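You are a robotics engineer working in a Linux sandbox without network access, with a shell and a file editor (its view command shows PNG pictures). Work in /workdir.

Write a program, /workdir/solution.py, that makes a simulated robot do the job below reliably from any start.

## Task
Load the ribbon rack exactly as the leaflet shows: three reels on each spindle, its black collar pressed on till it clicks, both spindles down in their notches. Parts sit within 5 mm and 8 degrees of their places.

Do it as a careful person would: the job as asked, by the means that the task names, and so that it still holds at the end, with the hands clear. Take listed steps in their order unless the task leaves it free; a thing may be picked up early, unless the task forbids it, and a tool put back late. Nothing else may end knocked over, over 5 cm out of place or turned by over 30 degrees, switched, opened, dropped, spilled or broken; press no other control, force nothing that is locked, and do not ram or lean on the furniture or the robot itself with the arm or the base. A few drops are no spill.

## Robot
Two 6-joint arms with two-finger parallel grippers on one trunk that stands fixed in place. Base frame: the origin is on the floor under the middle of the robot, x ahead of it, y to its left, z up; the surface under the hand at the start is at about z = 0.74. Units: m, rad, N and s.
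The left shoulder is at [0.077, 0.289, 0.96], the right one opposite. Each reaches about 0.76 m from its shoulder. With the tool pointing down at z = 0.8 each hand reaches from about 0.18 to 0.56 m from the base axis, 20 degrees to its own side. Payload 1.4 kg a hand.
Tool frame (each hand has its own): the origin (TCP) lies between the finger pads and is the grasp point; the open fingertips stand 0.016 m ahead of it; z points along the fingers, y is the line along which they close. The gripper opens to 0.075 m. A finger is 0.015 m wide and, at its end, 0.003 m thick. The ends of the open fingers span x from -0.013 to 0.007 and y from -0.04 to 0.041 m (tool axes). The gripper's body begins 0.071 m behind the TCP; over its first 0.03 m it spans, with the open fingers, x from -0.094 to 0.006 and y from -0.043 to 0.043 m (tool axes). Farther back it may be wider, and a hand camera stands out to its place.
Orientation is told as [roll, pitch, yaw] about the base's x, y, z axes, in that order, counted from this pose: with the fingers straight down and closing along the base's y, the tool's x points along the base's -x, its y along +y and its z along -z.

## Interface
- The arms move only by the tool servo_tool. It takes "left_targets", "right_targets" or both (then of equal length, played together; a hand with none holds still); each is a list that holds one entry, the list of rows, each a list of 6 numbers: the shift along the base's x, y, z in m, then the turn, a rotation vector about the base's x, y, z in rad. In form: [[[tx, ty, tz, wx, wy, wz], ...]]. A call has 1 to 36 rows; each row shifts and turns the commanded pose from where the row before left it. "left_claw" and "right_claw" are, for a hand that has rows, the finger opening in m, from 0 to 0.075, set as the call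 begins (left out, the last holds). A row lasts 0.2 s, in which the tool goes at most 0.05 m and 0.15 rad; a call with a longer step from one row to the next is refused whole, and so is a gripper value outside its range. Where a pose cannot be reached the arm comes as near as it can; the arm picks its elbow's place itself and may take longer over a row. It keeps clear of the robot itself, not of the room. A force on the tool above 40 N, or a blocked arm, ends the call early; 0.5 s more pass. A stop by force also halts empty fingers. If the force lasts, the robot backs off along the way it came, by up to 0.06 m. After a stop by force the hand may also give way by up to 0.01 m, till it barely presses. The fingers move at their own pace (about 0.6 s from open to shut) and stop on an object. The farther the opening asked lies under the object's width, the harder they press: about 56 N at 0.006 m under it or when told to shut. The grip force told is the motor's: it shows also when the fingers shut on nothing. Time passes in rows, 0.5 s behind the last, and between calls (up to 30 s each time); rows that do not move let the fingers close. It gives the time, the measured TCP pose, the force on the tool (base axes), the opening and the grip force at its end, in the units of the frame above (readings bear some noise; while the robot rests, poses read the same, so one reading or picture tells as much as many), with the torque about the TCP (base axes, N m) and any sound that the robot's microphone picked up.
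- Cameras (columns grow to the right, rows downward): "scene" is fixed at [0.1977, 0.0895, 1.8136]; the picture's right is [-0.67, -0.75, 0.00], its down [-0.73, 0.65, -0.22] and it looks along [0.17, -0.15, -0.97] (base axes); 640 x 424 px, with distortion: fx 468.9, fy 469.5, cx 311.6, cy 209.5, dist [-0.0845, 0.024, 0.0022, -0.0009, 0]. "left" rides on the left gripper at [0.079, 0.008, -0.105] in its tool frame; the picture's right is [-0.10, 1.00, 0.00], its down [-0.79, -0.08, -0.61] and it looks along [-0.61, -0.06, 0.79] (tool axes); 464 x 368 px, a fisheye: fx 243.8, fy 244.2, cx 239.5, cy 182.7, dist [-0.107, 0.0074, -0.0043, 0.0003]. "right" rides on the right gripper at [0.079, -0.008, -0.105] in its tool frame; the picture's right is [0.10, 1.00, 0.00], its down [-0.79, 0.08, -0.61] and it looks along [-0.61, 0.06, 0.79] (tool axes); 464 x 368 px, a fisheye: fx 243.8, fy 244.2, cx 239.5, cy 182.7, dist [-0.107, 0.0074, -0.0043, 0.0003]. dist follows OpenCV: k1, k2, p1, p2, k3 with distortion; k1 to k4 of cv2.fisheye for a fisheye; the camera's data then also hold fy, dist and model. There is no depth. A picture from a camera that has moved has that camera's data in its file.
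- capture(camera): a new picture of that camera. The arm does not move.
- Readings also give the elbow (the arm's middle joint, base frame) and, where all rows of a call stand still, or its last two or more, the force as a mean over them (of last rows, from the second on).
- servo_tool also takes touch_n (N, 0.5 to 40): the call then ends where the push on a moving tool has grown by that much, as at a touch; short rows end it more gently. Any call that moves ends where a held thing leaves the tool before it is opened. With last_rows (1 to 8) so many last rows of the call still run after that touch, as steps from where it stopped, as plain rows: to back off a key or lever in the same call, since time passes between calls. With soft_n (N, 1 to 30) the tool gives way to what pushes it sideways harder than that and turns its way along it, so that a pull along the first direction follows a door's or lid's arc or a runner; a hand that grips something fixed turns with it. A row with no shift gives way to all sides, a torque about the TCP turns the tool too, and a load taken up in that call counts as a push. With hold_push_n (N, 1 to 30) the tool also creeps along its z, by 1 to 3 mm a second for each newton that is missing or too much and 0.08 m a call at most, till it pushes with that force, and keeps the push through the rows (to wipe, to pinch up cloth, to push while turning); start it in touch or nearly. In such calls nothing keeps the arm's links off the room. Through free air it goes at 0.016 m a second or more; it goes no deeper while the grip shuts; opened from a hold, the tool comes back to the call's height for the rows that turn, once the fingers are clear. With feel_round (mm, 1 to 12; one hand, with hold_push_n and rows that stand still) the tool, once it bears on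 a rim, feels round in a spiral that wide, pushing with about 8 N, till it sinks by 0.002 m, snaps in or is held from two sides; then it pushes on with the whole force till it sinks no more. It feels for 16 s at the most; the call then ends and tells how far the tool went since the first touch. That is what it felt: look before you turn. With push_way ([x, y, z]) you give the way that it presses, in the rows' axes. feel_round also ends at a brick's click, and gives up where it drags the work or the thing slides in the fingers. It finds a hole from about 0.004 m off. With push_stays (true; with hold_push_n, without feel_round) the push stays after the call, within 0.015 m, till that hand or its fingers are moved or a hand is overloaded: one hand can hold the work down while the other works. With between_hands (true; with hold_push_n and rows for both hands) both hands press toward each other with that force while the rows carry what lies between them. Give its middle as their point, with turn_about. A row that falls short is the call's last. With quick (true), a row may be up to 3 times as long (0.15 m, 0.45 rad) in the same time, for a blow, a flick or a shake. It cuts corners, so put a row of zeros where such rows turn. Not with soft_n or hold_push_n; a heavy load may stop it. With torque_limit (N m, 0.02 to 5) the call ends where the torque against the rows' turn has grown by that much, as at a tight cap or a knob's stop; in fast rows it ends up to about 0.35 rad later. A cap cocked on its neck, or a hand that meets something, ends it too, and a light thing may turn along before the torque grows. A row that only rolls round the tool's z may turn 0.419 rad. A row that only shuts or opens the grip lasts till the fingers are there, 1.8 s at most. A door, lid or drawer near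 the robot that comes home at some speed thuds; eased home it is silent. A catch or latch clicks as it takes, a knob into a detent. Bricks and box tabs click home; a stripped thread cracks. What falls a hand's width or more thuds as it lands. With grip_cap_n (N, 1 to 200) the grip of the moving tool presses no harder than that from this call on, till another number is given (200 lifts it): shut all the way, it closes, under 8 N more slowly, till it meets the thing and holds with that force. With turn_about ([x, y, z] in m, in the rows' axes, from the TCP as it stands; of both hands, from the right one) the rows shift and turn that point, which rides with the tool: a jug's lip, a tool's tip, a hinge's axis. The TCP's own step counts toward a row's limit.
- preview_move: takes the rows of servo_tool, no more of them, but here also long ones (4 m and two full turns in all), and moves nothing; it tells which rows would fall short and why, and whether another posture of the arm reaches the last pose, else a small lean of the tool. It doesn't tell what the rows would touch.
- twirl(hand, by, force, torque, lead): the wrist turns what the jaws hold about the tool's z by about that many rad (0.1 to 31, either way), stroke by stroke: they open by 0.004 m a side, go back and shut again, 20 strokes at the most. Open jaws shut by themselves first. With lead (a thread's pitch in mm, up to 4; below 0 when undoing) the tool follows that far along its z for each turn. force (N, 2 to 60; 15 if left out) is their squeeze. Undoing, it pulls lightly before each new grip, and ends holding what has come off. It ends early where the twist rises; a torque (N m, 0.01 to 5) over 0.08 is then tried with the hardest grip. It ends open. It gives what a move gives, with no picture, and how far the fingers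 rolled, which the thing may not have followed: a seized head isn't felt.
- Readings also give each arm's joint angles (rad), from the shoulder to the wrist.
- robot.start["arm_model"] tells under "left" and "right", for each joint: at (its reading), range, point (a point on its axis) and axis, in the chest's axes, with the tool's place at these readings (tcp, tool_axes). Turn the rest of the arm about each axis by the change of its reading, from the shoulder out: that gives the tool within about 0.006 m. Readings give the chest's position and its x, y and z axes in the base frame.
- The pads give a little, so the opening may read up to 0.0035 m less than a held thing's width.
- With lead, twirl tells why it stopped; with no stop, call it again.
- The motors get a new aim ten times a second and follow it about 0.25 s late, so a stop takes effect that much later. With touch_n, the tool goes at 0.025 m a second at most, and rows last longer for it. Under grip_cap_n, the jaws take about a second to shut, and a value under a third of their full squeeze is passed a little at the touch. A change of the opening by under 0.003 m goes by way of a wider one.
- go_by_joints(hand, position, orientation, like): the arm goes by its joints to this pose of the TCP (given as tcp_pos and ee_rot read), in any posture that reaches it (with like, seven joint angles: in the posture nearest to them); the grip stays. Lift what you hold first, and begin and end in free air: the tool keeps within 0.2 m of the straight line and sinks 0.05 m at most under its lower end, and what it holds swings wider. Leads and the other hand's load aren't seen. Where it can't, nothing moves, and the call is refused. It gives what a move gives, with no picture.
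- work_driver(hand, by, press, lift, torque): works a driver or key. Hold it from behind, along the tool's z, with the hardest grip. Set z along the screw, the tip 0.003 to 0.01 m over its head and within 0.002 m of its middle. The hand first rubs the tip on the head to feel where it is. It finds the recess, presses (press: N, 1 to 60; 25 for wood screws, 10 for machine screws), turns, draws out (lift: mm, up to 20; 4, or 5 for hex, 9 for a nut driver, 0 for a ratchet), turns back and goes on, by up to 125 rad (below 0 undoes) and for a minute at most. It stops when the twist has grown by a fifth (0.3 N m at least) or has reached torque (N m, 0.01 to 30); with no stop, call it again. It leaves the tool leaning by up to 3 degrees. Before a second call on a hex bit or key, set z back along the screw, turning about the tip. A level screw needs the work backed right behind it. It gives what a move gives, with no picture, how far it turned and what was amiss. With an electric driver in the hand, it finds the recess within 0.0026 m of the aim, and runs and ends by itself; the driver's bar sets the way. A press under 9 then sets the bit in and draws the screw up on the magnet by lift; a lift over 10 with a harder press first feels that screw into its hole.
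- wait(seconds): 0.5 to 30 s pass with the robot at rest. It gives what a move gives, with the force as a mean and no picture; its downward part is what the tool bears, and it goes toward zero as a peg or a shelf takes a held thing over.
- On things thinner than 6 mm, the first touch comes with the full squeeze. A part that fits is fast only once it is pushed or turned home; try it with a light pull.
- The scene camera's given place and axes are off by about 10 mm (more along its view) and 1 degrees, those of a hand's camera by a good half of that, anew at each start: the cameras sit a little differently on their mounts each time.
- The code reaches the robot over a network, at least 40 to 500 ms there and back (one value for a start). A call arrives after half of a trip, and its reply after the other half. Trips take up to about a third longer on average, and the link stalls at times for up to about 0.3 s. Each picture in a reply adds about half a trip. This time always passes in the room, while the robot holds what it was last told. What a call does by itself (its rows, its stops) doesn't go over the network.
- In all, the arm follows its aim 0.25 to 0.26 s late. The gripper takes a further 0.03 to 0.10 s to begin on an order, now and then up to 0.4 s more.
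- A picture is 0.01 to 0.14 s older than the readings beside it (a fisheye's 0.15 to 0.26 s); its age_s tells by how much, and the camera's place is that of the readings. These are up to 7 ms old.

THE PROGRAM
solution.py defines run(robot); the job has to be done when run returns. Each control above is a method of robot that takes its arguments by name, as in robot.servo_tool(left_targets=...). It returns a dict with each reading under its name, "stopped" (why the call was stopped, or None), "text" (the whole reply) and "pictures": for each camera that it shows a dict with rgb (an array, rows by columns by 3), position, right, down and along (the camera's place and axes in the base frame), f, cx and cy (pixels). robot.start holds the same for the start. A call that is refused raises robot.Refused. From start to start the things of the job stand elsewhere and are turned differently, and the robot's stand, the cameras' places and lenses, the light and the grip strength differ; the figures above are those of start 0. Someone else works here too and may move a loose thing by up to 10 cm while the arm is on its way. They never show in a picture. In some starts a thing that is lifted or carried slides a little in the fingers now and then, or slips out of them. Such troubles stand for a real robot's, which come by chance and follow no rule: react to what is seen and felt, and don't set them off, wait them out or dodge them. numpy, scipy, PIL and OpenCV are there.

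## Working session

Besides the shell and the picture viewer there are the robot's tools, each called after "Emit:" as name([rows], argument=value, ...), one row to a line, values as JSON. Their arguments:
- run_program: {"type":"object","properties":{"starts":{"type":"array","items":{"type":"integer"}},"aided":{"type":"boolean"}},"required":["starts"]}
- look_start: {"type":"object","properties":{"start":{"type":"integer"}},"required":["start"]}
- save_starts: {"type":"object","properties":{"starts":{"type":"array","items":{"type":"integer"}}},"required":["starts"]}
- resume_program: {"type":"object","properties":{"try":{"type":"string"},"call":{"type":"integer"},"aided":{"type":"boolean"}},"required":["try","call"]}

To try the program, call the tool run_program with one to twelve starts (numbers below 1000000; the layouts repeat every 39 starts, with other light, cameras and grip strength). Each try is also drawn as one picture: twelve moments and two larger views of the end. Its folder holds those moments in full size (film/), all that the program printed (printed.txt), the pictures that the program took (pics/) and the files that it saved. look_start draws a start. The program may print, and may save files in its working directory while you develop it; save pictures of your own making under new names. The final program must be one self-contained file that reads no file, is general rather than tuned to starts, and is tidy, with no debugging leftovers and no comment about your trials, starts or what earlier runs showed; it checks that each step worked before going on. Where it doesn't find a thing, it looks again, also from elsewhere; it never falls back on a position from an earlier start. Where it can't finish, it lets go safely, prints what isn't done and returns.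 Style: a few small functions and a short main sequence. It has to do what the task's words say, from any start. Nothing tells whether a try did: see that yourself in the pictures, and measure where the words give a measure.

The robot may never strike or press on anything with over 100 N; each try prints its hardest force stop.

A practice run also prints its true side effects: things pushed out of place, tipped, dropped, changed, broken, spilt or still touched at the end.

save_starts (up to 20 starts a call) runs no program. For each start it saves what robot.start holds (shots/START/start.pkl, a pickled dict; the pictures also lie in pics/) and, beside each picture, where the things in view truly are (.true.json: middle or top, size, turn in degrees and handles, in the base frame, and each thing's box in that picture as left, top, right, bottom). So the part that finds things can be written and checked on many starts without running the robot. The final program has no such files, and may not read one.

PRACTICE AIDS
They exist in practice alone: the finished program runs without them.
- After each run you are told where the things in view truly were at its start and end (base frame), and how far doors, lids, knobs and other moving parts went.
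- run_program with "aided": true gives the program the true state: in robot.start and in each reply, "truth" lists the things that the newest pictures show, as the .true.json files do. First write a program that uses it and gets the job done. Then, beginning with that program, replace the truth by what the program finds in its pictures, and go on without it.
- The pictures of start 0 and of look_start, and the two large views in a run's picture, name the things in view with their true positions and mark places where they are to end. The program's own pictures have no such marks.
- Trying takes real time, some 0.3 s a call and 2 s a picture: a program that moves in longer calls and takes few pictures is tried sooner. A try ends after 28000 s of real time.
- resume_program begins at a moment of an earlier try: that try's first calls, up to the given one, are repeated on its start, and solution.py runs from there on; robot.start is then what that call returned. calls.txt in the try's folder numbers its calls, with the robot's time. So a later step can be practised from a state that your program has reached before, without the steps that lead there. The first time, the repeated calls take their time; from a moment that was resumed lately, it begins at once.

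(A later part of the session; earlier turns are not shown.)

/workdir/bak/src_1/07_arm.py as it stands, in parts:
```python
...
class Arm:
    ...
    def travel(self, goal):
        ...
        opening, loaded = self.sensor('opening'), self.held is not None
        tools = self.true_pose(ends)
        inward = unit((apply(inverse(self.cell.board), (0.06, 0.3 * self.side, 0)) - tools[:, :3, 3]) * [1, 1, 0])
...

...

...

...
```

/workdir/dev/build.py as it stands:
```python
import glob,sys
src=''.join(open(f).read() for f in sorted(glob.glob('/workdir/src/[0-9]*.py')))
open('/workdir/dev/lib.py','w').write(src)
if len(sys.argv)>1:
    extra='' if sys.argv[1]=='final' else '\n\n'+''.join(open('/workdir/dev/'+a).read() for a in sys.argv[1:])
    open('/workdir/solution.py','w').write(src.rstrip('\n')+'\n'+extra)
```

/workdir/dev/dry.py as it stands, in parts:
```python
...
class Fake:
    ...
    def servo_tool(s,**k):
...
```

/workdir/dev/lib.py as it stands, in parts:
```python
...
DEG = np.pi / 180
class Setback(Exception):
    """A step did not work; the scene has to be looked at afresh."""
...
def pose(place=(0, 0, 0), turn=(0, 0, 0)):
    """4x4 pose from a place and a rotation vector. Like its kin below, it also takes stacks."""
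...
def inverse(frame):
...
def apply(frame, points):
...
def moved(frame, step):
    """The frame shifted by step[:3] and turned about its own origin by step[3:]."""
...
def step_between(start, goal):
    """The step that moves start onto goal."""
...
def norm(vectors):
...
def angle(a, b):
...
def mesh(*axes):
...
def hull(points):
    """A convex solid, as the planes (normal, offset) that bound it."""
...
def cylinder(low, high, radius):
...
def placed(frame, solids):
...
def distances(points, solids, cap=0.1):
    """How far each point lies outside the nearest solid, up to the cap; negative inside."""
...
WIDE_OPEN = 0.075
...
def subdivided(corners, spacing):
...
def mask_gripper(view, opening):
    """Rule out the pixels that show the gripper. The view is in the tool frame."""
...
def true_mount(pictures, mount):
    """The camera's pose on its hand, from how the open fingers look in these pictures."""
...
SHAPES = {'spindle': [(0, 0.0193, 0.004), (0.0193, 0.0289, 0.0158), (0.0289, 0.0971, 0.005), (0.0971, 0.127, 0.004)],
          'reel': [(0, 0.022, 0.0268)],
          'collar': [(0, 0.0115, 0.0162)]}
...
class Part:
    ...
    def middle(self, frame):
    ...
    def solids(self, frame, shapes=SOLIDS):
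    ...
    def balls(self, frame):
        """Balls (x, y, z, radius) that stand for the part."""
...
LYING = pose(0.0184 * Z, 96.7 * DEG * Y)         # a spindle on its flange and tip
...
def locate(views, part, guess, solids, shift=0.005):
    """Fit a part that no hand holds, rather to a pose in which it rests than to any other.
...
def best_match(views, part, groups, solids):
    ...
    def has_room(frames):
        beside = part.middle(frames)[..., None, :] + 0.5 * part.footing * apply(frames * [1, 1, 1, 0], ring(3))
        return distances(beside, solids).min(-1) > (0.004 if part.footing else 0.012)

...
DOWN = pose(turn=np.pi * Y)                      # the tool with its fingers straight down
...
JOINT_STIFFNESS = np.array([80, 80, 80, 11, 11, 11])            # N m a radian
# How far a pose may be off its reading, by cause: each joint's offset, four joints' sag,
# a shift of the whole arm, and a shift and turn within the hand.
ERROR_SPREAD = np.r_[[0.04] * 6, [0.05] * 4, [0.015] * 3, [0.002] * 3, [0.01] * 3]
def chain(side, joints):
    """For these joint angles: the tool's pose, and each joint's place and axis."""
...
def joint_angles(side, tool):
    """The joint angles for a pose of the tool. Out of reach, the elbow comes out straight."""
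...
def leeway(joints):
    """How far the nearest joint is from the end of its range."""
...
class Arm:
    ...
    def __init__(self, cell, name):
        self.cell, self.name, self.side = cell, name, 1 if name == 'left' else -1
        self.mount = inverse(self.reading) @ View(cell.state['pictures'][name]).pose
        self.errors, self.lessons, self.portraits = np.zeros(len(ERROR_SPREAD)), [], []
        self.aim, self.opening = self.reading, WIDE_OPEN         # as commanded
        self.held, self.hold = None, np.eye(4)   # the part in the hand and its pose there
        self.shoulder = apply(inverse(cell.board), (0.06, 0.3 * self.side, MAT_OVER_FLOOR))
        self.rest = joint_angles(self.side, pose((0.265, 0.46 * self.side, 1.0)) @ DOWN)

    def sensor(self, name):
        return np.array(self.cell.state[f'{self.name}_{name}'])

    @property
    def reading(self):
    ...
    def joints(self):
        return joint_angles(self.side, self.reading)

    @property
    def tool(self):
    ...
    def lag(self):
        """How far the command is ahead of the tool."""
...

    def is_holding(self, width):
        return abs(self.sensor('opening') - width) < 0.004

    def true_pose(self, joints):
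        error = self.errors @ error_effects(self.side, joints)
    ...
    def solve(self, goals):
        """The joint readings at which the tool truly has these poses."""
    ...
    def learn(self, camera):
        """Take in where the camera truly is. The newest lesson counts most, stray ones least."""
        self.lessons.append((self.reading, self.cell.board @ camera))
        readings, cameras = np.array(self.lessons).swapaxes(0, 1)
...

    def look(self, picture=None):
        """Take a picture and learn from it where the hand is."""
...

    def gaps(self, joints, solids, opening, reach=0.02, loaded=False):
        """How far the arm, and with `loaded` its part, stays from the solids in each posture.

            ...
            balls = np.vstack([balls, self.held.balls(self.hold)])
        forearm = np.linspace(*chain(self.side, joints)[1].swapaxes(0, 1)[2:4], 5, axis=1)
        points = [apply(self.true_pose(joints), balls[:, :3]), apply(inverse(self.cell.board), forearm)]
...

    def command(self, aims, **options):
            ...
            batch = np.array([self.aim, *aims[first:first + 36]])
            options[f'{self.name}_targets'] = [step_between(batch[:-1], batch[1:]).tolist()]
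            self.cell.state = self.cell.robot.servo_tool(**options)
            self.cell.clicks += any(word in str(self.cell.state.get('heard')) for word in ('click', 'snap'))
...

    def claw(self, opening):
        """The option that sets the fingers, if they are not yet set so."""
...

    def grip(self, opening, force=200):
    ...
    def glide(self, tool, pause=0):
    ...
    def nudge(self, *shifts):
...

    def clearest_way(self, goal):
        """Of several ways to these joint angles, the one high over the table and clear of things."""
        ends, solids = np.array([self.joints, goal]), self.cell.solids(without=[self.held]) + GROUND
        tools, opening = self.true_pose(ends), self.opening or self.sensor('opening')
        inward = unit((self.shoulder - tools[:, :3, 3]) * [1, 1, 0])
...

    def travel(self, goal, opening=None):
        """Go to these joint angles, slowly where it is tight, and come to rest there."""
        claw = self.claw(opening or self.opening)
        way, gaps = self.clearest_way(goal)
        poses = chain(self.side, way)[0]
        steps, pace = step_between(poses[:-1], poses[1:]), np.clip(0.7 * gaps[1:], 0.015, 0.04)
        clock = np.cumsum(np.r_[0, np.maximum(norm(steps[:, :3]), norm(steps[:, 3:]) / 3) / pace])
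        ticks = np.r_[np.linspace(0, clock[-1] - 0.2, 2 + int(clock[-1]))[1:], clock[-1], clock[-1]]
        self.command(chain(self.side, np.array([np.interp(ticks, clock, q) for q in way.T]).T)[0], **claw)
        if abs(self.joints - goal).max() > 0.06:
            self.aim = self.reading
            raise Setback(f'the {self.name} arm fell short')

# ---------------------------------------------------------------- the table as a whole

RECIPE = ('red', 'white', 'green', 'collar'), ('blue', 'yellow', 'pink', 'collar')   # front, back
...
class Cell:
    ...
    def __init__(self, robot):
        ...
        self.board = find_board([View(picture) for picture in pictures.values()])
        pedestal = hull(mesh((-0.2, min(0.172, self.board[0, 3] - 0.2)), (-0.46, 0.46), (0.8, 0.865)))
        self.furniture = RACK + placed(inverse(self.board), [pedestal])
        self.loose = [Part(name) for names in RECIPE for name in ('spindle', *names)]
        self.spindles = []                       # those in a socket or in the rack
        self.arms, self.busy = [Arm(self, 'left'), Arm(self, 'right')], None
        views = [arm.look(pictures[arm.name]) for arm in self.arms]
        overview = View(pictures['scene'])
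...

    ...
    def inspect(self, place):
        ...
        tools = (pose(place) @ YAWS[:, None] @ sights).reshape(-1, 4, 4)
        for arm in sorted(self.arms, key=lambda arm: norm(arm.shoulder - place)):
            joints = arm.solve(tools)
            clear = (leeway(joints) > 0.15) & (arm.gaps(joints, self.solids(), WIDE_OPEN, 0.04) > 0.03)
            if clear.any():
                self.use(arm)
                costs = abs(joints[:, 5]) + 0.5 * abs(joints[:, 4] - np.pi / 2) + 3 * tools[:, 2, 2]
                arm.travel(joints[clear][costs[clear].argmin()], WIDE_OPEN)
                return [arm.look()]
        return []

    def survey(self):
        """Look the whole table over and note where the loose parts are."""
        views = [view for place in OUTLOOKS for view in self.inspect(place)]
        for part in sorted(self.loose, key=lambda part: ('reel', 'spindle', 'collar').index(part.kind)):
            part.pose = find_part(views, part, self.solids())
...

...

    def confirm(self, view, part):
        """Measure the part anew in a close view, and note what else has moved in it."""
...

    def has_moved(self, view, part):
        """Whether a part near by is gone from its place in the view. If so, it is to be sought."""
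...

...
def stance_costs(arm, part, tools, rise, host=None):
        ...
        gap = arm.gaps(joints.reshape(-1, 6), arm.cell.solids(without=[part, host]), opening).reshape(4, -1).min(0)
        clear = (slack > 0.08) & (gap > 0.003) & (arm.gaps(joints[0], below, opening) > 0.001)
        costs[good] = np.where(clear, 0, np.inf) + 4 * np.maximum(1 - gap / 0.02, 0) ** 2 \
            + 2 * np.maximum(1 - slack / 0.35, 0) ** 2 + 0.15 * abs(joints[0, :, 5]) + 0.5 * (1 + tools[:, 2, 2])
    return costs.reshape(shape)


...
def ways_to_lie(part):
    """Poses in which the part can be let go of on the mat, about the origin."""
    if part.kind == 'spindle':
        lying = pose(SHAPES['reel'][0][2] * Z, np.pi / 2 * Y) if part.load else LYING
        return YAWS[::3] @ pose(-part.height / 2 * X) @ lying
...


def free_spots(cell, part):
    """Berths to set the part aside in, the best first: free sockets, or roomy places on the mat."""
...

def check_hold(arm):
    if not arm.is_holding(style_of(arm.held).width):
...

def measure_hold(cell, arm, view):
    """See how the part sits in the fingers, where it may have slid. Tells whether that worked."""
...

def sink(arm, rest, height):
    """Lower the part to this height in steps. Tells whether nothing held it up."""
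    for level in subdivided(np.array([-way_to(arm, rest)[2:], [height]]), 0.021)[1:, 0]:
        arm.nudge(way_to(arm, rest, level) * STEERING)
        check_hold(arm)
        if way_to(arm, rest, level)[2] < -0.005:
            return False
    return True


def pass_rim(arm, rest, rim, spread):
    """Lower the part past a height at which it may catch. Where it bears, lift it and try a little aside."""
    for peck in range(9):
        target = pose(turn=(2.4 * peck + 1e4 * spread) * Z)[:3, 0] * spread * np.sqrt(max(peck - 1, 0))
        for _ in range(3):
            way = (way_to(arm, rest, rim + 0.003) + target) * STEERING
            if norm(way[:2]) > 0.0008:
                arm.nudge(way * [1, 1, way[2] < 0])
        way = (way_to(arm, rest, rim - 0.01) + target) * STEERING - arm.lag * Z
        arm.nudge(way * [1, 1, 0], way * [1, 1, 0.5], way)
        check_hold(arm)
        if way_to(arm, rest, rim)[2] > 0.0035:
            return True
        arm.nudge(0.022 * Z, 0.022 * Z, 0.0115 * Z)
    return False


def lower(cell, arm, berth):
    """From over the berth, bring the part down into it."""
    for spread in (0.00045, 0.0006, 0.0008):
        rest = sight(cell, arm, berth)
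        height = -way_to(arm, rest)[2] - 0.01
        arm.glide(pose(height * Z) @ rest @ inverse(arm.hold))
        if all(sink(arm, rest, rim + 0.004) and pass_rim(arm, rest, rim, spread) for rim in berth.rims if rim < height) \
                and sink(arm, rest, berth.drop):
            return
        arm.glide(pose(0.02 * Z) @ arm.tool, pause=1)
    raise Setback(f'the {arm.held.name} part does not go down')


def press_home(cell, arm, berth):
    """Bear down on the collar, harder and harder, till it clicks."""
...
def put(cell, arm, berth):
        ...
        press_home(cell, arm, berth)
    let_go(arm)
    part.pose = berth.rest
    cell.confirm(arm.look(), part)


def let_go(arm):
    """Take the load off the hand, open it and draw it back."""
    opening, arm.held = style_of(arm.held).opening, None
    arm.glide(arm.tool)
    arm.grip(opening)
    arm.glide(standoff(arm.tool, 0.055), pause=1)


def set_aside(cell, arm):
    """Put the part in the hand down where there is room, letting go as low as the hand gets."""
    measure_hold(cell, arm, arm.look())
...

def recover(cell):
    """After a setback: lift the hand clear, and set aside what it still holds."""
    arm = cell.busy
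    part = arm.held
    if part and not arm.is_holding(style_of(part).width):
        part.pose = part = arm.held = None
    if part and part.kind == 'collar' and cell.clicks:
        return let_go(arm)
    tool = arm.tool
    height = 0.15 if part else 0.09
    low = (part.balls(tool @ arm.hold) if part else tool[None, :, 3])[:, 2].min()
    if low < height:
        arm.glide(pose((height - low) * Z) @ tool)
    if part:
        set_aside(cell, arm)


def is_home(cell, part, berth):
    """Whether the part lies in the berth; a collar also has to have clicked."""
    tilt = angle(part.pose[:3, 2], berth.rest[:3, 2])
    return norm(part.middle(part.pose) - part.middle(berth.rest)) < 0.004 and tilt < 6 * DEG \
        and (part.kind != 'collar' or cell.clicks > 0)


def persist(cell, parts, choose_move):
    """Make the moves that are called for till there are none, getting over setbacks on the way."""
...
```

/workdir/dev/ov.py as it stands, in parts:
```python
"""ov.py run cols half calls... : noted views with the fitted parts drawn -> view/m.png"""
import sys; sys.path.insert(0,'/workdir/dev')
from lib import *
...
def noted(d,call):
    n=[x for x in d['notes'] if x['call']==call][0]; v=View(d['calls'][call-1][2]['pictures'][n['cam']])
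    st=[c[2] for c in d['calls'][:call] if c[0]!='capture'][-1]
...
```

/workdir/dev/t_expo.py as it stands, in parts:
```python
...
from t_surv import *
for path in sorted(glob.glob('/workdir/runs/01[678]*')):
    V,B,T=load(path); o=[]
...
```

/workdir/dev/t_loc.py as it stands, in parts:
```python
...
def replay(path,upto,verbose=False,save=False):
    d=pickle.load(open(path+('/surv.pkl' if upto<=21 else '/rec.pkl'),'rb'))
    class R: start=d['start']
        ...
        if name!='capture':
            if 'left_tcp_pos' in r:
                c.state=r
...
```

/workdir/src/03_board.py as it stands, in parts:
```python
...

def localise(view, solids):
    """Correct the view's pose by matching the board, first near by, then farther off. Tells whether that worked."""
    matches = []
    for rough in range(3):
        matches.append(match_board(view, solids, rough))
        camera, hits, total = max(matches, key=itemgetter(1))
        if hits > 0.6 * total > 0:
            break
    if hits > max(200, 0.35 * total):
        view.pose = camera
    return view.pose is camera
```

```bash
cd /workdir; cat > /tmp/a.py <<'E'
import sys,glob; sys.path.insert(0,'/workdir/dev')
from ov import *
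np.set_printoptions(precision=2,suppress=True,linewidth=200); U=np.repeat([1e3,1/DEG],3)
out=[]
for path in sorted(glob.glob('/workdir/runs/01[678]*')):
    d=pickle.load(open(path+'/surv.pkl','rb')) if 0 else __import__('pickle').load(open(path+'/surv.pkl','rb'))
    T=[float(l.split()[1]) for l in open(path+'/calls.txt') if l[0].isdigit()]
    mounts={}
    for nm in('left','right'):
        st=d['start']; mounts[nm]=inverse(pose(st[nm+'_tcp_pos'],Rotation.from_euler('xyz',st[nm+'_ee_rot']).as_rotvec())@DOWN)@View(st['pictures'][nm]).pose
    for i,(n,k,r) in enumerate(d['calls'][:18]):
        if n=='capture' and k['camera']!='scene':
            nm=k['camera']; side=1 if nm=='left' else -1; n0,k0,st=d['calls'][i-1]
            if n0!='servo_tool': continue
            R=pose(st[nm+'_tcp_pos'],Rotation.from_euler('xyz',st[nm+'_ee_rot']).as_rotvec())@DOWN
            R2=View(r['pictures'][nm]).pose@inverse(mounts[nm]); P=[R]
            for row in np.array(k0[nm+'_targets'][0])[::-1]: P.append(moved(P[-1],-row))
            q=joint_angles(side,np.array(P[::-1])); dq=np.diff(q,axis=0)
            out.append((path[-2:],i+1,norm((R2-R)[:3,3])*1e3,T[i]-T[i-1],len(dq),abs(dq).max(0),(joint_angles(side,R2)-joint_angles(side,R))*1e3))
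out.sort(key=lambda o:-o[2])
for o in out[:14]: print(o[0],o[1],'%.1f mm gap %.1f rows %d'%o[2:5],o[5],o[6].round(0))
print(np.percentile([o[2] for o in out],[50,75,90]))
out.sort(key=lambda o:-o[5][2]); print()
for o in out[:14]: print(o[0],o[1],'%.1f mm gap %.1f rows %d'%o[2:5],o[5],o[6].round(0))
E
python3 /tmp/a.py
```

```text
62 15 4.7 mm gap 0.1 rows 8 [0.06 0.11 0.17 0.13 0.01 0.03] [  0.   6. -18.   4.   1.  -0.]
46 7 1.7 mm gap 0.2 rows 7 [0.08 0.06 0.1  0.09 0.02 0.03] [ 2.  2. -8.  6.  1.  2.]
52 9 1.7 mm gap 0.4 rows 7 [0.06 0.05 0.09 0.02 0.01 0.01] [-1.  5. -8.  2.  1. -0.]
63 8 1.6 mm gap 0.2 rows 7 [0.07 0.05 0.07 0.03 0.01 0.02] [ 6. -4.  3. -2.  1.  3.]
52 7 1.6 mm gap 0.5 rows 7 [0.08 0.07 0.12 0.05 0.01 0.03] [ -1.   9. -17.   7.   0.   0.]
45 9 1.5 mm gap 0.4 rows 7 [0.08 0.04 0.06 0.03 0.01 0.03] [-0.  6. -9.  3.  1. -3.]
62 8 1.4 mm gap 0.1 rows 7 [0.05 0.05 0.06 0.04 0.   0.01] [-1.  6. -9.  4. -1. -2.]
64 9 1.4 mm gap 0.4 rows 7 [0.08 0.03 0.05 0.03 0.01 0.02] [ 3. -1.  2.  0. -0.  3.]
62 6 1.4 mm gap 0.1 rows 7 [0.08 0.05 0.07 0.02 0.02 0.02] [ -1.   6. -11.   5.  -3.  -2.]
47 9 1.3 mm gap 0.3 rows 7 [0.06 0.05 0.08 0.03 0.01 0.04] [-2. -1.  2.  2.  2. -2.]
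62 13 1.3 mm gap 0.1 rows 7 [0.02 0.11 0.16 0.   0.01 0.02] [ -1.  10. -15.  11.   1.   1.]
57 8 1.2 mm gap 0.3 rows 7 [0.09 0.07 0.1  0.03 0.01 0.02] [ 1.  4. -5.  0.  0.  1.]
67 9 1.2 mm gap 0.2 rows 7 [0.03 0.1  0.16 0.01 0.   0.02] [ 1. -2.  2.  2.  0. -0.]
68 9 1.2 mm gap 0.0 rows 7 [0.06 0.06 0.08 0.03 0.01 0.04] [ 1. -2.  4.  0. -2.  1.]
[0.5  0.69 1.05]

51 18 0.6 mm gap 0.1 rows 8 [0.05 0.16 0.23 0.08 0.   0.  ] [-1. -0.  1. -2.  0. -1.]
53 5 0.3 mm gap 0.1 rows 8 [0.03 0.15 0.19 0.04 0.   0.03] [ 0.  1. -0. -0. -1.  1.]
54 5 0.7 mm gap 0.4 rows 8 [0.02 0.15 0.18 0.03 0.   0.03] [ 0.  4. -7.  3.  0.  0.]
62 15 4.7 mm gap 0.1 rows 8 [0.06 0.11 0.17 0.13 0.01 0.03] [  0.   6. -18.   4.   1.  -0.]
41 7 1.2 mm gap 0.3 rows 7 [0.07 0.11 0.17 0.12 0.02 0.04] [-1.  4. -3. -1.  0. -1.]
41 5 0.7 mm gap 0.2 rows 7 [0.03 0.1  0.17 0.01 0.01 0.03] [ 1. -1.  4. -4.  0.  1.]
62 13 1.3 mm gap 0.1 rows 7 [0.02 0.11 0.16 0.   0.01 0.02] [ -1.  10. -15.  11.   1.   1.]
67 9 1.2 mm gap 0.2 rows 7 [0.03 0.1  0.16 0.01 0.   0.02] [ 1. -2.  2.  2.  0. -0.]
46 14 0.3 mm gap 0.2 rows 7 [0.01 0.1  0.15 0.   0.01 0.01] [ 0.  2. -3.  1.  1. -1.]
48 14 0.8 mm gap 0.3 rows 7 [0.   0.1  0.15 0.   0.   0.  ] [-2.  1. -1. -0. -2. -0.]
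68 3 0.6 mm gap 0.1 rows 5 [0.05 0.11 0.15 0.04 0.01 0.13] [-0.  2. -0. -2. -0.  1.]
48 5 0.6 mm gap 0.2 rows 7 [0.01 0.1  0.15 0.   0.   0.01] [-1.  2. -5.  3. -0. -1.]
67 5 0.4 mm gap 0.2 rows 7 [0.02 0.09 0.15 0.   0.01 0.03] [ 0.  1. -3.  2.  0.  0.]
59 9 0.4 mm gap 0.1 rows 7 [0.03 0.09 0.15 0.01 0.   0.03] [ 1. -2.  3. -1.  1.  1.]
```

```bash
cd /workdir; cat dev/t_play.py | head -40; cat dev/t_self.py | head -50
```

```text
import sys; sys.path.insert(0,'/workdir/dev')
from tracer import *
from plot import scatter; from show import tile
def cam(p): return pose(p['position'],Rotation.from_matrix(np.array([p['right'],p['down'],p['along']]).T).as_rotvec())
def data(d,a):
    side=1 if a=='left' else -1; T=trace(d,a); board=list(d['snaps'].values())[0]['board']
    N=[n for n in d['notes'] if n['cam']==a and n['call']>17]
    return side,T,board,N
def resid(side,T,board,N,b,j,use_ik=True):
    play=0; P={}; last=None
    for n,cmd,q,qi,r in T:
        x=qi if use_ik else q
        if last is not None: play=np.clip(play-(x[j]-last[j]),-b,b)
        last=x; P[n]=(x.copy(),play,qi)
    Q=[];Cm=[];pl=[]
    for n in N:
        x,p,qi=P[max(k for k in P if k<n['call'])]; x=x.copy(); x[j]+=p; Q.append(x); pl.append(p); Cm.append(board@n['pose']@inverse(n['mount']))
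    Q=np.array(Q); w=np.repeat([1000.,250],3); e=step_between(chain(side,Q)[0],np.array(Cm))*w
    E=np.hstack(error_effects(side,Q)*w); x=np.linalg.solve(E@E.T+np.diag(ERROR_SPREAD**-2),E@e.ravel()); r=(e.ravel()-E.T@x).reshape(-1,6)
    tang=unit(error_effects(side,Q)[:,0,:3]); return r,(r[:,:3]*tang).sum(1),pl
if __name__=='__main__':
  for st in (59,60,61,62,67):
    d=pickle.load(open(f'runs/018_start{st}/rec.pkl','rb'))
    for a in('left','right'):
        D=data(d,a)
        if len(D[3])<10: continue
        print(st,a,len(D[3]),'tang rms by b1',[round(resid(*D,b/1e3,0)[1].std(),2) for b in (0,1,1.5,2,2.5,3,4)],'all',resid(*D,.002,0)[0].std(0),'joints',round(resid(*D,.002,0,False)[1].std(),2),
          'q5',[round(resid(*D,b/1e3,4)[0].std(),2) for b in (0,2,4)],'q2',[round(resid(*D,b/1e3,1)[0].std(),2) for b in (1,2)])
import sys; sys.path.insert(0,'/workdir/dev')
from lib import *
import pickle,re,collections
np.set_printoptions(precision=1,suppress=True,linewidth=200)
def load(st):
    d=pickle.load(open(f'/workdir/runs/020_start{st}/prev.pkl','rb')); R=[]
    for side,q,T,t in d['out']:
        m=re.search(r'row ([\d, to]+?) \(row (\d+): (.*?); short by ([\d.]+) m and ([\d.]+)',t)
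        last=m and ('7' in m[1])
        R.append((side,q,T,'ok' if not m else (m[3] if last else 'early '+m[3]),float(m[4]) if m else 0,int(m[2]) if m else 0,t))
    return R
if __name__=='__main__':
  from plot import scatter; from show import tile
  A=[];B=[]
  for k,st in enumerate((63,70,69)):
    R=load(st); print(st,collections.Counter((r[3],r[5]) for r in R)); print([r[6] for r in R if r[3]=='ok' and 'every' not in r[6]][:2]); a=[];bb=[]
    for r in R:
        b=gripper_balls(.075); P=apply(r[2],b[:,:3]); 
        low=(P[:,2]-b[:,3]<.865)&(P[:,2]+b[:,3]>.80); fr=(P[low,0]-b[low,3]).min() if low.any() else .295
        c={'ok':'g'}.get(r[3],'r' if 'body' in r[3] else 'b')
        a.append((r[2][1,3]*r[0],min(fr,.3),c))
        cam=apply(r[2],(0.079,0,-0.106)); bb.append((np.hypot(cam[0]-.06,cam[1]-.3*r[0]),cam[2],c))
    A.append(scatter(a,(-.3,.6),(.12,.3),str(st))); B.append(scatter(bb,(0,.6),(.78,1.14)))
  tile(A+B,3)
```

```bash
cd /workdir; cat > dev/ed.py <<'E'
def sub(f,a,b):
    f='/workdir/src/'+[x for x in __import__('os').listdir('/workdir/src') if x.startswith(f)][0] if len(f)==2 else f
    s=open(f).read(); assert s.count(a)==1,(f,a,s.count(a)); open(f,'w').write(s.replace(a,b))
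def between(f,a,b,new):
    """replace from the start of a up to the start of b (None: the end)"""
    f='/workdir/src/'+[x for x in __import__('os').listdir('/workdir/src') if x.startswith(f)][0] if len(f)==2 else f
    s=open(f).read(); assert s.count(a)==1,(f,a,s.count(a)); i=s.index(a); j=len(s) if b is None else s.index(b,i); open(f,'w').write(s[:i]+new+s[j:])
E
python3 - <<'E'
import sys; sys.path.insert(0,'dev')
from ed import *
between('03','def localise',None,'''def localise(view, solids):
    """Correct the view's pose by matching the board, near by or farther off. Tells whether that worked."""
    best, most = None, 70
    for rough in range(3):
        camera, hits, total = match_board(view, solids, rough)
        if hits > max(1.1 * most, 0.35 * total, 200 * bool(rough)):
            best, most = camera, hits
            if hits > 0.55 * total:
                break
    view.pose = view.pose if best is None else best
    return best is not None
''')
sub('06','> (0.004 if part.footing else 0.012)','> (0.002 if part.footing else 0.012)')
sub('07','''# How far a pose may be off''','''PLAY = 0.00175                                   # of the first joint's gear, either way
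# The robot's pedestal, mast and shoulders, in its base frame.
BODY = [hull(mesh((-0.2, 0.168), (-0.45, 0.45), (0.79, 0.863))), cylinder(0.8, 1.4, 0.07),
        *(placed(pose((0.06, y, 0)), [cylinder(0.8, 1.06, 0.075)])[0] for y in (-0.3, 0.3))]
# How far a pose may be off''')
between('07','''        self.mount = inverse(self.reading)''','''    def sensor''','''        self.mount = inverse(self.reading) @ View(cell.state['pictures'][name]).pose
        self.errors, self.lessons, self.portraits = np.zeros(len(ERROR_SPREAD)), [], []
        self.aim, self.opening = self.reading, WIDE_OPEN         # as commanded
        self.swing = joint_angles(self.side, self.reading)[0]    # the first joint, behind its gear
        self.held, self.hold = None, np.eye(4)                   # the part in the hand, its pose there
        self.goal, self.mishaps = self.joints, []
        self.shoulder = apply(inverse(cell.board), (0.06, 0.3 * self.side, MAT_OVER_FLOOR))
        self.rest = joint_angles(self.side, pose((0.265, 0.46 * self.side, 1.0)) @ DOWN)
        self.other_arm = hull(mesh((0.1, 0.42), (-0.38 * self.side, -0.6 * self.side), (0.95, 1.3)))

''')
sub('07','''        return joint_angles(self.side, self.reading)

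''','''        return np.r_[self.swing, joint_angles(self.side, self.reading)[1:]]

''')
sub('07','''    def is_holding(self, width):
        return abs(self.sensor('opening') - width) < 0.004

''','')
sub('07','self.lessons.append((self.reading, self.cell.board @ camera))','self.lessons.append((chain(self.side, self.joints)[0], self.cell.board @ camera))')
between('07','    def look(','    def gaps','''    def interpret(self, picture):
        """The view in a picture of the hand's camera. Learns from it where the hand is."""
        if len(self.portraits) < 4 and self.sensor('opening') > WIDE_OPEN - 0.001:
            self.portraits.append(picture)
            self.mount = true_mount(self.portraits, self.mount)
        view = View(picture)
        view.pose = self.mount
        mask_gripper(view, self.sensor('opening'))
        view.pose = self.tool @ self.mount
        if self.held:
            self.held.pose = self.tool @ self.hold
        if localise(view, self.cell.solids(fixed=False)):
            self.learn(view.pose)
        view.pose = self.tool @ self.mount
        return view

    def look(self):
        """Take a picture; a second one if the hand is far from where it was thought to be."""
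        for _ in range(2):
            expected, known = self.tool[:3, 3], len(self.lessons)
            view = self.interpret(self.cell.robot.capture(camera=self.name)['pictures'][self.name])
            if norm(self.tool[:3, 3] - expected) < 0.008 + 0.012 * (known < 3):
                break
        if len(self.lessons) == known < 2:
            raise Setback(f'the {self.name} hand does not see the board')
        return view

''')
between('07','''        forearm = np.linspace''','''    def claw''','''        tools, places, _ = chain(self.side, joints)
        forearm, radii = np.linspace(places[:, 2], places[:, 3], 5, axis=1), np.r_[balls[:, 3], [0.045] * 5]
        true = np.hstack([apply(self.true_pose(joints), balls[:, :3]), apply(inverse(self.cell.board), forearm)])
        as_read = np.hstack([apply(tools, balls[:, :3]), forearm])
        room = distances(as_read, BODY + [self.other_arm], distances(true, solids, radii + reach))
        return (room - radii).min(1)

    def unease(self, joints):
        """The cost of postures that are stretched out, or like one in which something went wrong."""
        return 2 * np.maximum((1.15 - joints[:, 2]) / 0.4, 0) ** 2 \\
            + sum(1.2 * np.exp(-(norm(joints - mishap) / 0.35) ** 2) for mishap in self.mishaps)

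    def take_up_play(self, poses, play):
        for turn in joint_angles(self.side, poses)[:, 0]:
            self.swing = np.clip(self.swing, turn - play, turn + play)

    def command(self, aims, **options):
        """Lead the commanded pose through these poses, one a row."""
        for first in range(0, len(aims), 36):
            batch = np.array([self.aim, *aims[first:first + 36]])
            options[f'{self.name}_targets'] = [step_between(batch[:-1], batch[1:]).tolist()]
            state = self.cell.state = self.cell.robot.servo_tool(**options)
            self.cell.clicks += any(word in str(state.get('heard')) for word in ('click', 'snap'))
            self.take_up_play(batch[1:], 10 * PLAY)
            self.take_up_play(self.reading[None], PLAY)
            self.aim = self.reading if state['stopped'] else batch[-1]
            if state['stopped']:
                raise Setback(f"the {self.name} arm was stopped: {state['stopped']}")

''')
between('07','    def travel(',None,'''    def travel(self, goal, opening=None):
        """Go to these joint angles, slowly where it is tight, and come to rest there."""
        self.goal, opening = goal, opening or self.opening
        way, gaps = self.clearest_way(goal, opening or self.sensor('opening'))
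        poses = chain(self.side, way)[0]
        steps, pace = step_between(poses[:-1], poses[1:]), np.clip(0.7 * gaps[1:], 0.015, 0.04)
        rows = norm(steps[:, :3]) / pace, norm(steps[:, 3:]) / pace / 3, abs(np.diff(way.T[:3])).max(0) / 0.09
        clock = np.cumsum(np.r_[0, np.max(rows, 0)])
        ticks = np.r_[np.linspace(0, clock[-1] - 0.2, 2 + int(clock[-1]))[1:], [clock[-1]] * 3]
        way = np.array([np.interp(ticks, clock, joint) for joint in way.T]).T
        self.command(chain(self.side, way)[0], **self.claw(opening))
        if norm(self.lag - 0.007 * Z) > 0.018 or norm(self.lag[:2]) > 0.009 or abs(self.joints - goal).max() > 0.08:
            self.aim = self.reading
            raise Setback(f'the {self.name} arm fell short')
''')
sub('07','def clearest_way(self, goal):','def clearest_way(self, goal, opening):')
sub('07',"tools, opening = self.true_pose(ends), self.opening or self.sensor('opening')","tools = self.true_pose(ends)")

between('08','        pedestal = hull','        self.loose = ','''        self.furniture = RACK + placed(inverse(self.board), BODY[:1])
''')
sub('08','arm.look(pictures[arm.name])','arm.interpret(pictures[arm.name])')
between('08','        for arm in sorted(self.arms, key','    def survey','''        for arm in sorted(self.arms, key=lambda arm: norm(arm.shoulder - place)):
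            joints = arm.solve(tools)
            clear = (leeway(joints) > 0.15) & (arm.gaps(joints, self.solids(), WIDE_OPEN, 0.04) > 0.03)
            costs = abs(joints[:, 5]) + 0.5 * abs(joints[:, 4] - np.pi / 2) + 3 * tools[:, 2, 2] + 0.3 * arm.unease(joints)
            if clear.any():
                try:
                    self.use(arm)
                    arm.travel(joints[clear][costs[clear].argmin()], WIDE_OPEN)
                    return [arm.look()]
                except Setback:
                    arm.mishaps.append(arm.goal)
        return []

''')
between('08','    def confirm(','    def has_moved','''    def confirm(self, views, part):
        """Measure the part anew in close views, and note what else has moved in them."""
        expected = part.pose
        part.pose, share = locate(views, part, expected, self.solids(without=[part]))
        if share < 0.42:
            part.guesses.insert(0, expected)
            part.pose = self.recognise(views, part)
            raise Setback(f'the {part.name} part is not where it was')
        for other in self.loose:
            if other is not part and other.pose is not None and self.has_moved(views[0], other):
                raise Setback(f'the {other.name} part has moved')

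''')
between('09','        clear = (slack > 0.08)','    return costs.reshape','''        floor = arm.gaps(joints[0], below, opening)
        spare = np.min([slack / 0.1, gap / 0.004, (floor + 0.001) / 0.002], 0)
        costs[good] = np.where(spare > 0.25, 6 * (spare < 1), np.inf) + arm.unease(joints[1]) \\
            + 4 * np.maximum(1 - gap / 0.02, 0) ** 2 + 2 * np.maximum(1 - slack / 0.35, 0) ** 2 \\
            + 0.15 * abs(joints[0, :, 5]) + 0.5 * (1 + tools[:, 2, 2])
''')
between('09','''    if part.kind == 'spindle':
        lying =''','def free_spots','''    askew = pose(-part.middle(part.pose) * [1, 1, 0] - part.balls(part.pose)[:, 2].min() * Z) @ part.pose
    if part.kind == 'spindle':
        lying = pose(SHAPES['reel'][0][2] * Z, np.pi / 2 * Y) if part.load else LYING
        return YAWS[::3] @ pose(-part.height / 2 * X) @ lying
    return [np.eye(4), askew] if angle(part.pose[:3, 2], Z) > 0.15 else [np.eye(4)]


''')
between('10','def check_hold','def measure_hold','''def is_held(arm):
    return -0.4 < arm.sensor('opening') / style_of(arm.held).width - 1 < 0.3


def check_hold(arm):
    if not is_held(arm):
        raise Setback(f'the {arm.held.name} part is not in the fingers')


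def aim_at(cell, move):
    """Look at the part from close by. Gives the tool's pose for gripping it."""
    arm, part, expected = move.arm, move.part, move.part.middle(move.part.pose)
    cell.confirm([arm.look()], part)
    tool = part.pose @ move.grip
    if norm(part.middle(part.pose) - expected) > 0.007 or np.isinf(stance_costs(arm, part, tool, RISE)):
        raise Setback(f'the {part.name} part lies otherwise than planned')
    return tool


def take(cell, move):
    """Grip the part and lift it clear."""
    arm, part, style = move.arm, move.part, style_of(move.part)
    cell.clicks = 0
    cell.use(arm)
    arm.travel(arm.solve(standoff(part.pose @ move.grip, 0.055)), style.opening)
    arm.glide(standoff(aim_at(cell, move), 0.025), pause=2)
    goal = aim_at(cell, move)[:3, 3]
    for _ in range(4):
        if norm(goal - arm.tool[:3, 3]) > 0.0018 and arm.lag[2] > -0.012:
            arm.nudge(goal - arm.tool[:3, 3])
    if norm(goal - arm.tool[:3, 3]) > 0.005:
        raise Setback(f'the hand does not get round the {part.name} part')
    arm.grip(0, style.force)
    arm.held, arm.hold, part.guesses = part, inverse(arm.tool) @ part.pose, [part.pose]
    arm.hold[1, 3] -= part.middle(arm.hold)[1]
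    if abs(arm.sensor('opening') - style.width) > 0.004:
        let_go(arm)
        raise Setback(f'the fingers have missed the {part.name} part')
    arm.glide(pose(RISE * Z) @ arm.tool)
    check_hold(arm)


''')
between('10','def sink(','def press_home','''def sink(arm, rest, height):
    """Lower the part to this height in steps. Tells whether nothing held it up."""
    for level in subdivided(np.array([-way_to(arm, rest)[2:], [height]]), 0.021)[1:, 0]:
        for _ in range(3):
            arm.nudge(way_to(arm, rest, level) * STEERING)
            check_hold(arm)
            if way_to(arm, rest, level)[2] > -0.004:
                break
            if arm.lag[2] < -0.009:
                return False
    return True


def pass_rim(arm, rest, rim):
    """Line the part up just over a height at which it may catch, and go on down. Tells whether it passed."""
    for _ in range(4):
        way = way_to(arm, rest, rim + 0.003) * STEERING
        if norm(way[:2]) > 0.0007:
            arm.nudge(way * [1, 1, way[2] < 0])
    way = way_to(arm, rest, rim - 0.01) * STEERING - max(arm.lag[2], 0) * Z
    arm.nudge(way * [1, 1, 0], way * [1, 1, 0.5], way)
    check_hold(arm)
    return way_to(arm, rest, rim)[2] > 0.0035


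def lift(arm, height):
    """Raise the tool by about this much, whatever it bears on."""
    goal = arm.tool[2, 3] + height
    arm.nudge((height + 0.004 - min(arm.lag[2], 0)) * Z)
    arm.nudge(max(goal - arm.tool[2, 3], 0) * Z)


def lower(cell, arm, berth):
    """Bring the part down into the berth. Where it catches: lift it, look again and try a little aside."""
    for peck in range(15):
        aside = pose(turn=2.4 * peck * Z)[:3, 0] * 0.00035 * peck ** 0.5
        rest = pose(aside) @ sight(cell, arm, berth)
        height = -way_to(arm, rest)[2]
        if peck == 0:
            arm.glide(pose((height - 0.01) * Z) @ rest @ inverse(arm.hold))
        elif angle(arm.held.pose[:3, 2], rest[:3, 2]) > 2.5 * DEG:
            arm.glide(pose(height * Z) @ rest @ inverse(arm.hold))
        rims = [rim for rim in berth.rims if rim < height]
        if all(sink(arm, rest, rim + 0.004) and pass_rim(arm, rest, rim) for rim in rims) and sink(arm, rest, berth.drop):
            return
        if not berth.rims:
            break
        lift(arm, 0.012)
    raise Setback(f'the {arm.held.name} part does not go down')


''')
between('10','''    let_go(arm)
    part.pose = berth.rest''','def let_go','''    let_go(arm)
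    part.pose = berth.rest
    views = [arm.look()]
    found, share = locate(views, part, berth.rest, cell.solids(without=[part]))
    if share < 0.42 or not lies_in(part, found, berth):
        views += cell.inspect(part.middle(berth.rest) * [1, 1, 0])
    cell.confirm(views, part)


def lies_in(part, frame, berth):
    off = part.middle(inverse(berth.rest) @ frame) - part.height / 2 * Z
    return max(norm(off[:2]), abs(off[2])) < 0.005 and angle(frame[:3, 2], berth.rest[:3, 2]) < 6 * DEG


''')
between('10','def recover','def persist','''def recover(cell):
    """After a setback: lift the hand clear, and set aside what it still holds."""
    arm = cell.busy
    arm.mishaps.append(arm.goal)
    part = arm.held
    if part and not is_held(arm):
        part.pose = part = arm.held = None
    if part and part.kind == 'collar' and cell.clicks:
        return let_go(arm)
    rise = 0.15 - part.balls(arm.tool @ arm.hold)[:, 2].min() if part else 0.09 - arm.tool[2, 3]
    if rise > 0:
        lift(arm, rise)
    if part:
        set_aside(cell, arm)


def is_home(cell, part, berth):
    """Whether the part lies in the berth; a collar also has to have clicked."""
    return lies_in(part, part.pose, berth) and (part.kind != 'collar' or cell.clicks > 0)


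''')
E
python3 dev/build.py; python3 - <<'E'
import glob,re,numpy as np
R=[]
for p in sorted(glob.glob('/workdir/runs/018*/log.txt')):
    for l in open(p):
        m=re.search(r'^ *(\d+) .*travel (\w) \[(.*?)\] lag \[(.*?)\]',l)
        if m: R.append([int(p[-10:-8]),int(m[1]),*np.array(re.findall(r'-?\d+\.?\d*',m[4]),float)])
R=np.array(R); lat=np.hypot(R[:,2],R[:,3]); print(len(R),np.percentile(lat,[50,90,99]),np.percentile(R[:,4],[1,10,50,90,99])); print(R[(lat>6.5)|(R[:,4]<-7)|(R[:,4]>12)])
E
```

```text
485 [1.80277564 3.26496554 4.44831329] [-5.116 -2.8    0.6    4.56   8.332]
[[ 67.  441.    1.6   1.4  17.4]
 [ 70.   19.   -1.    1.6 -12.9]]
```

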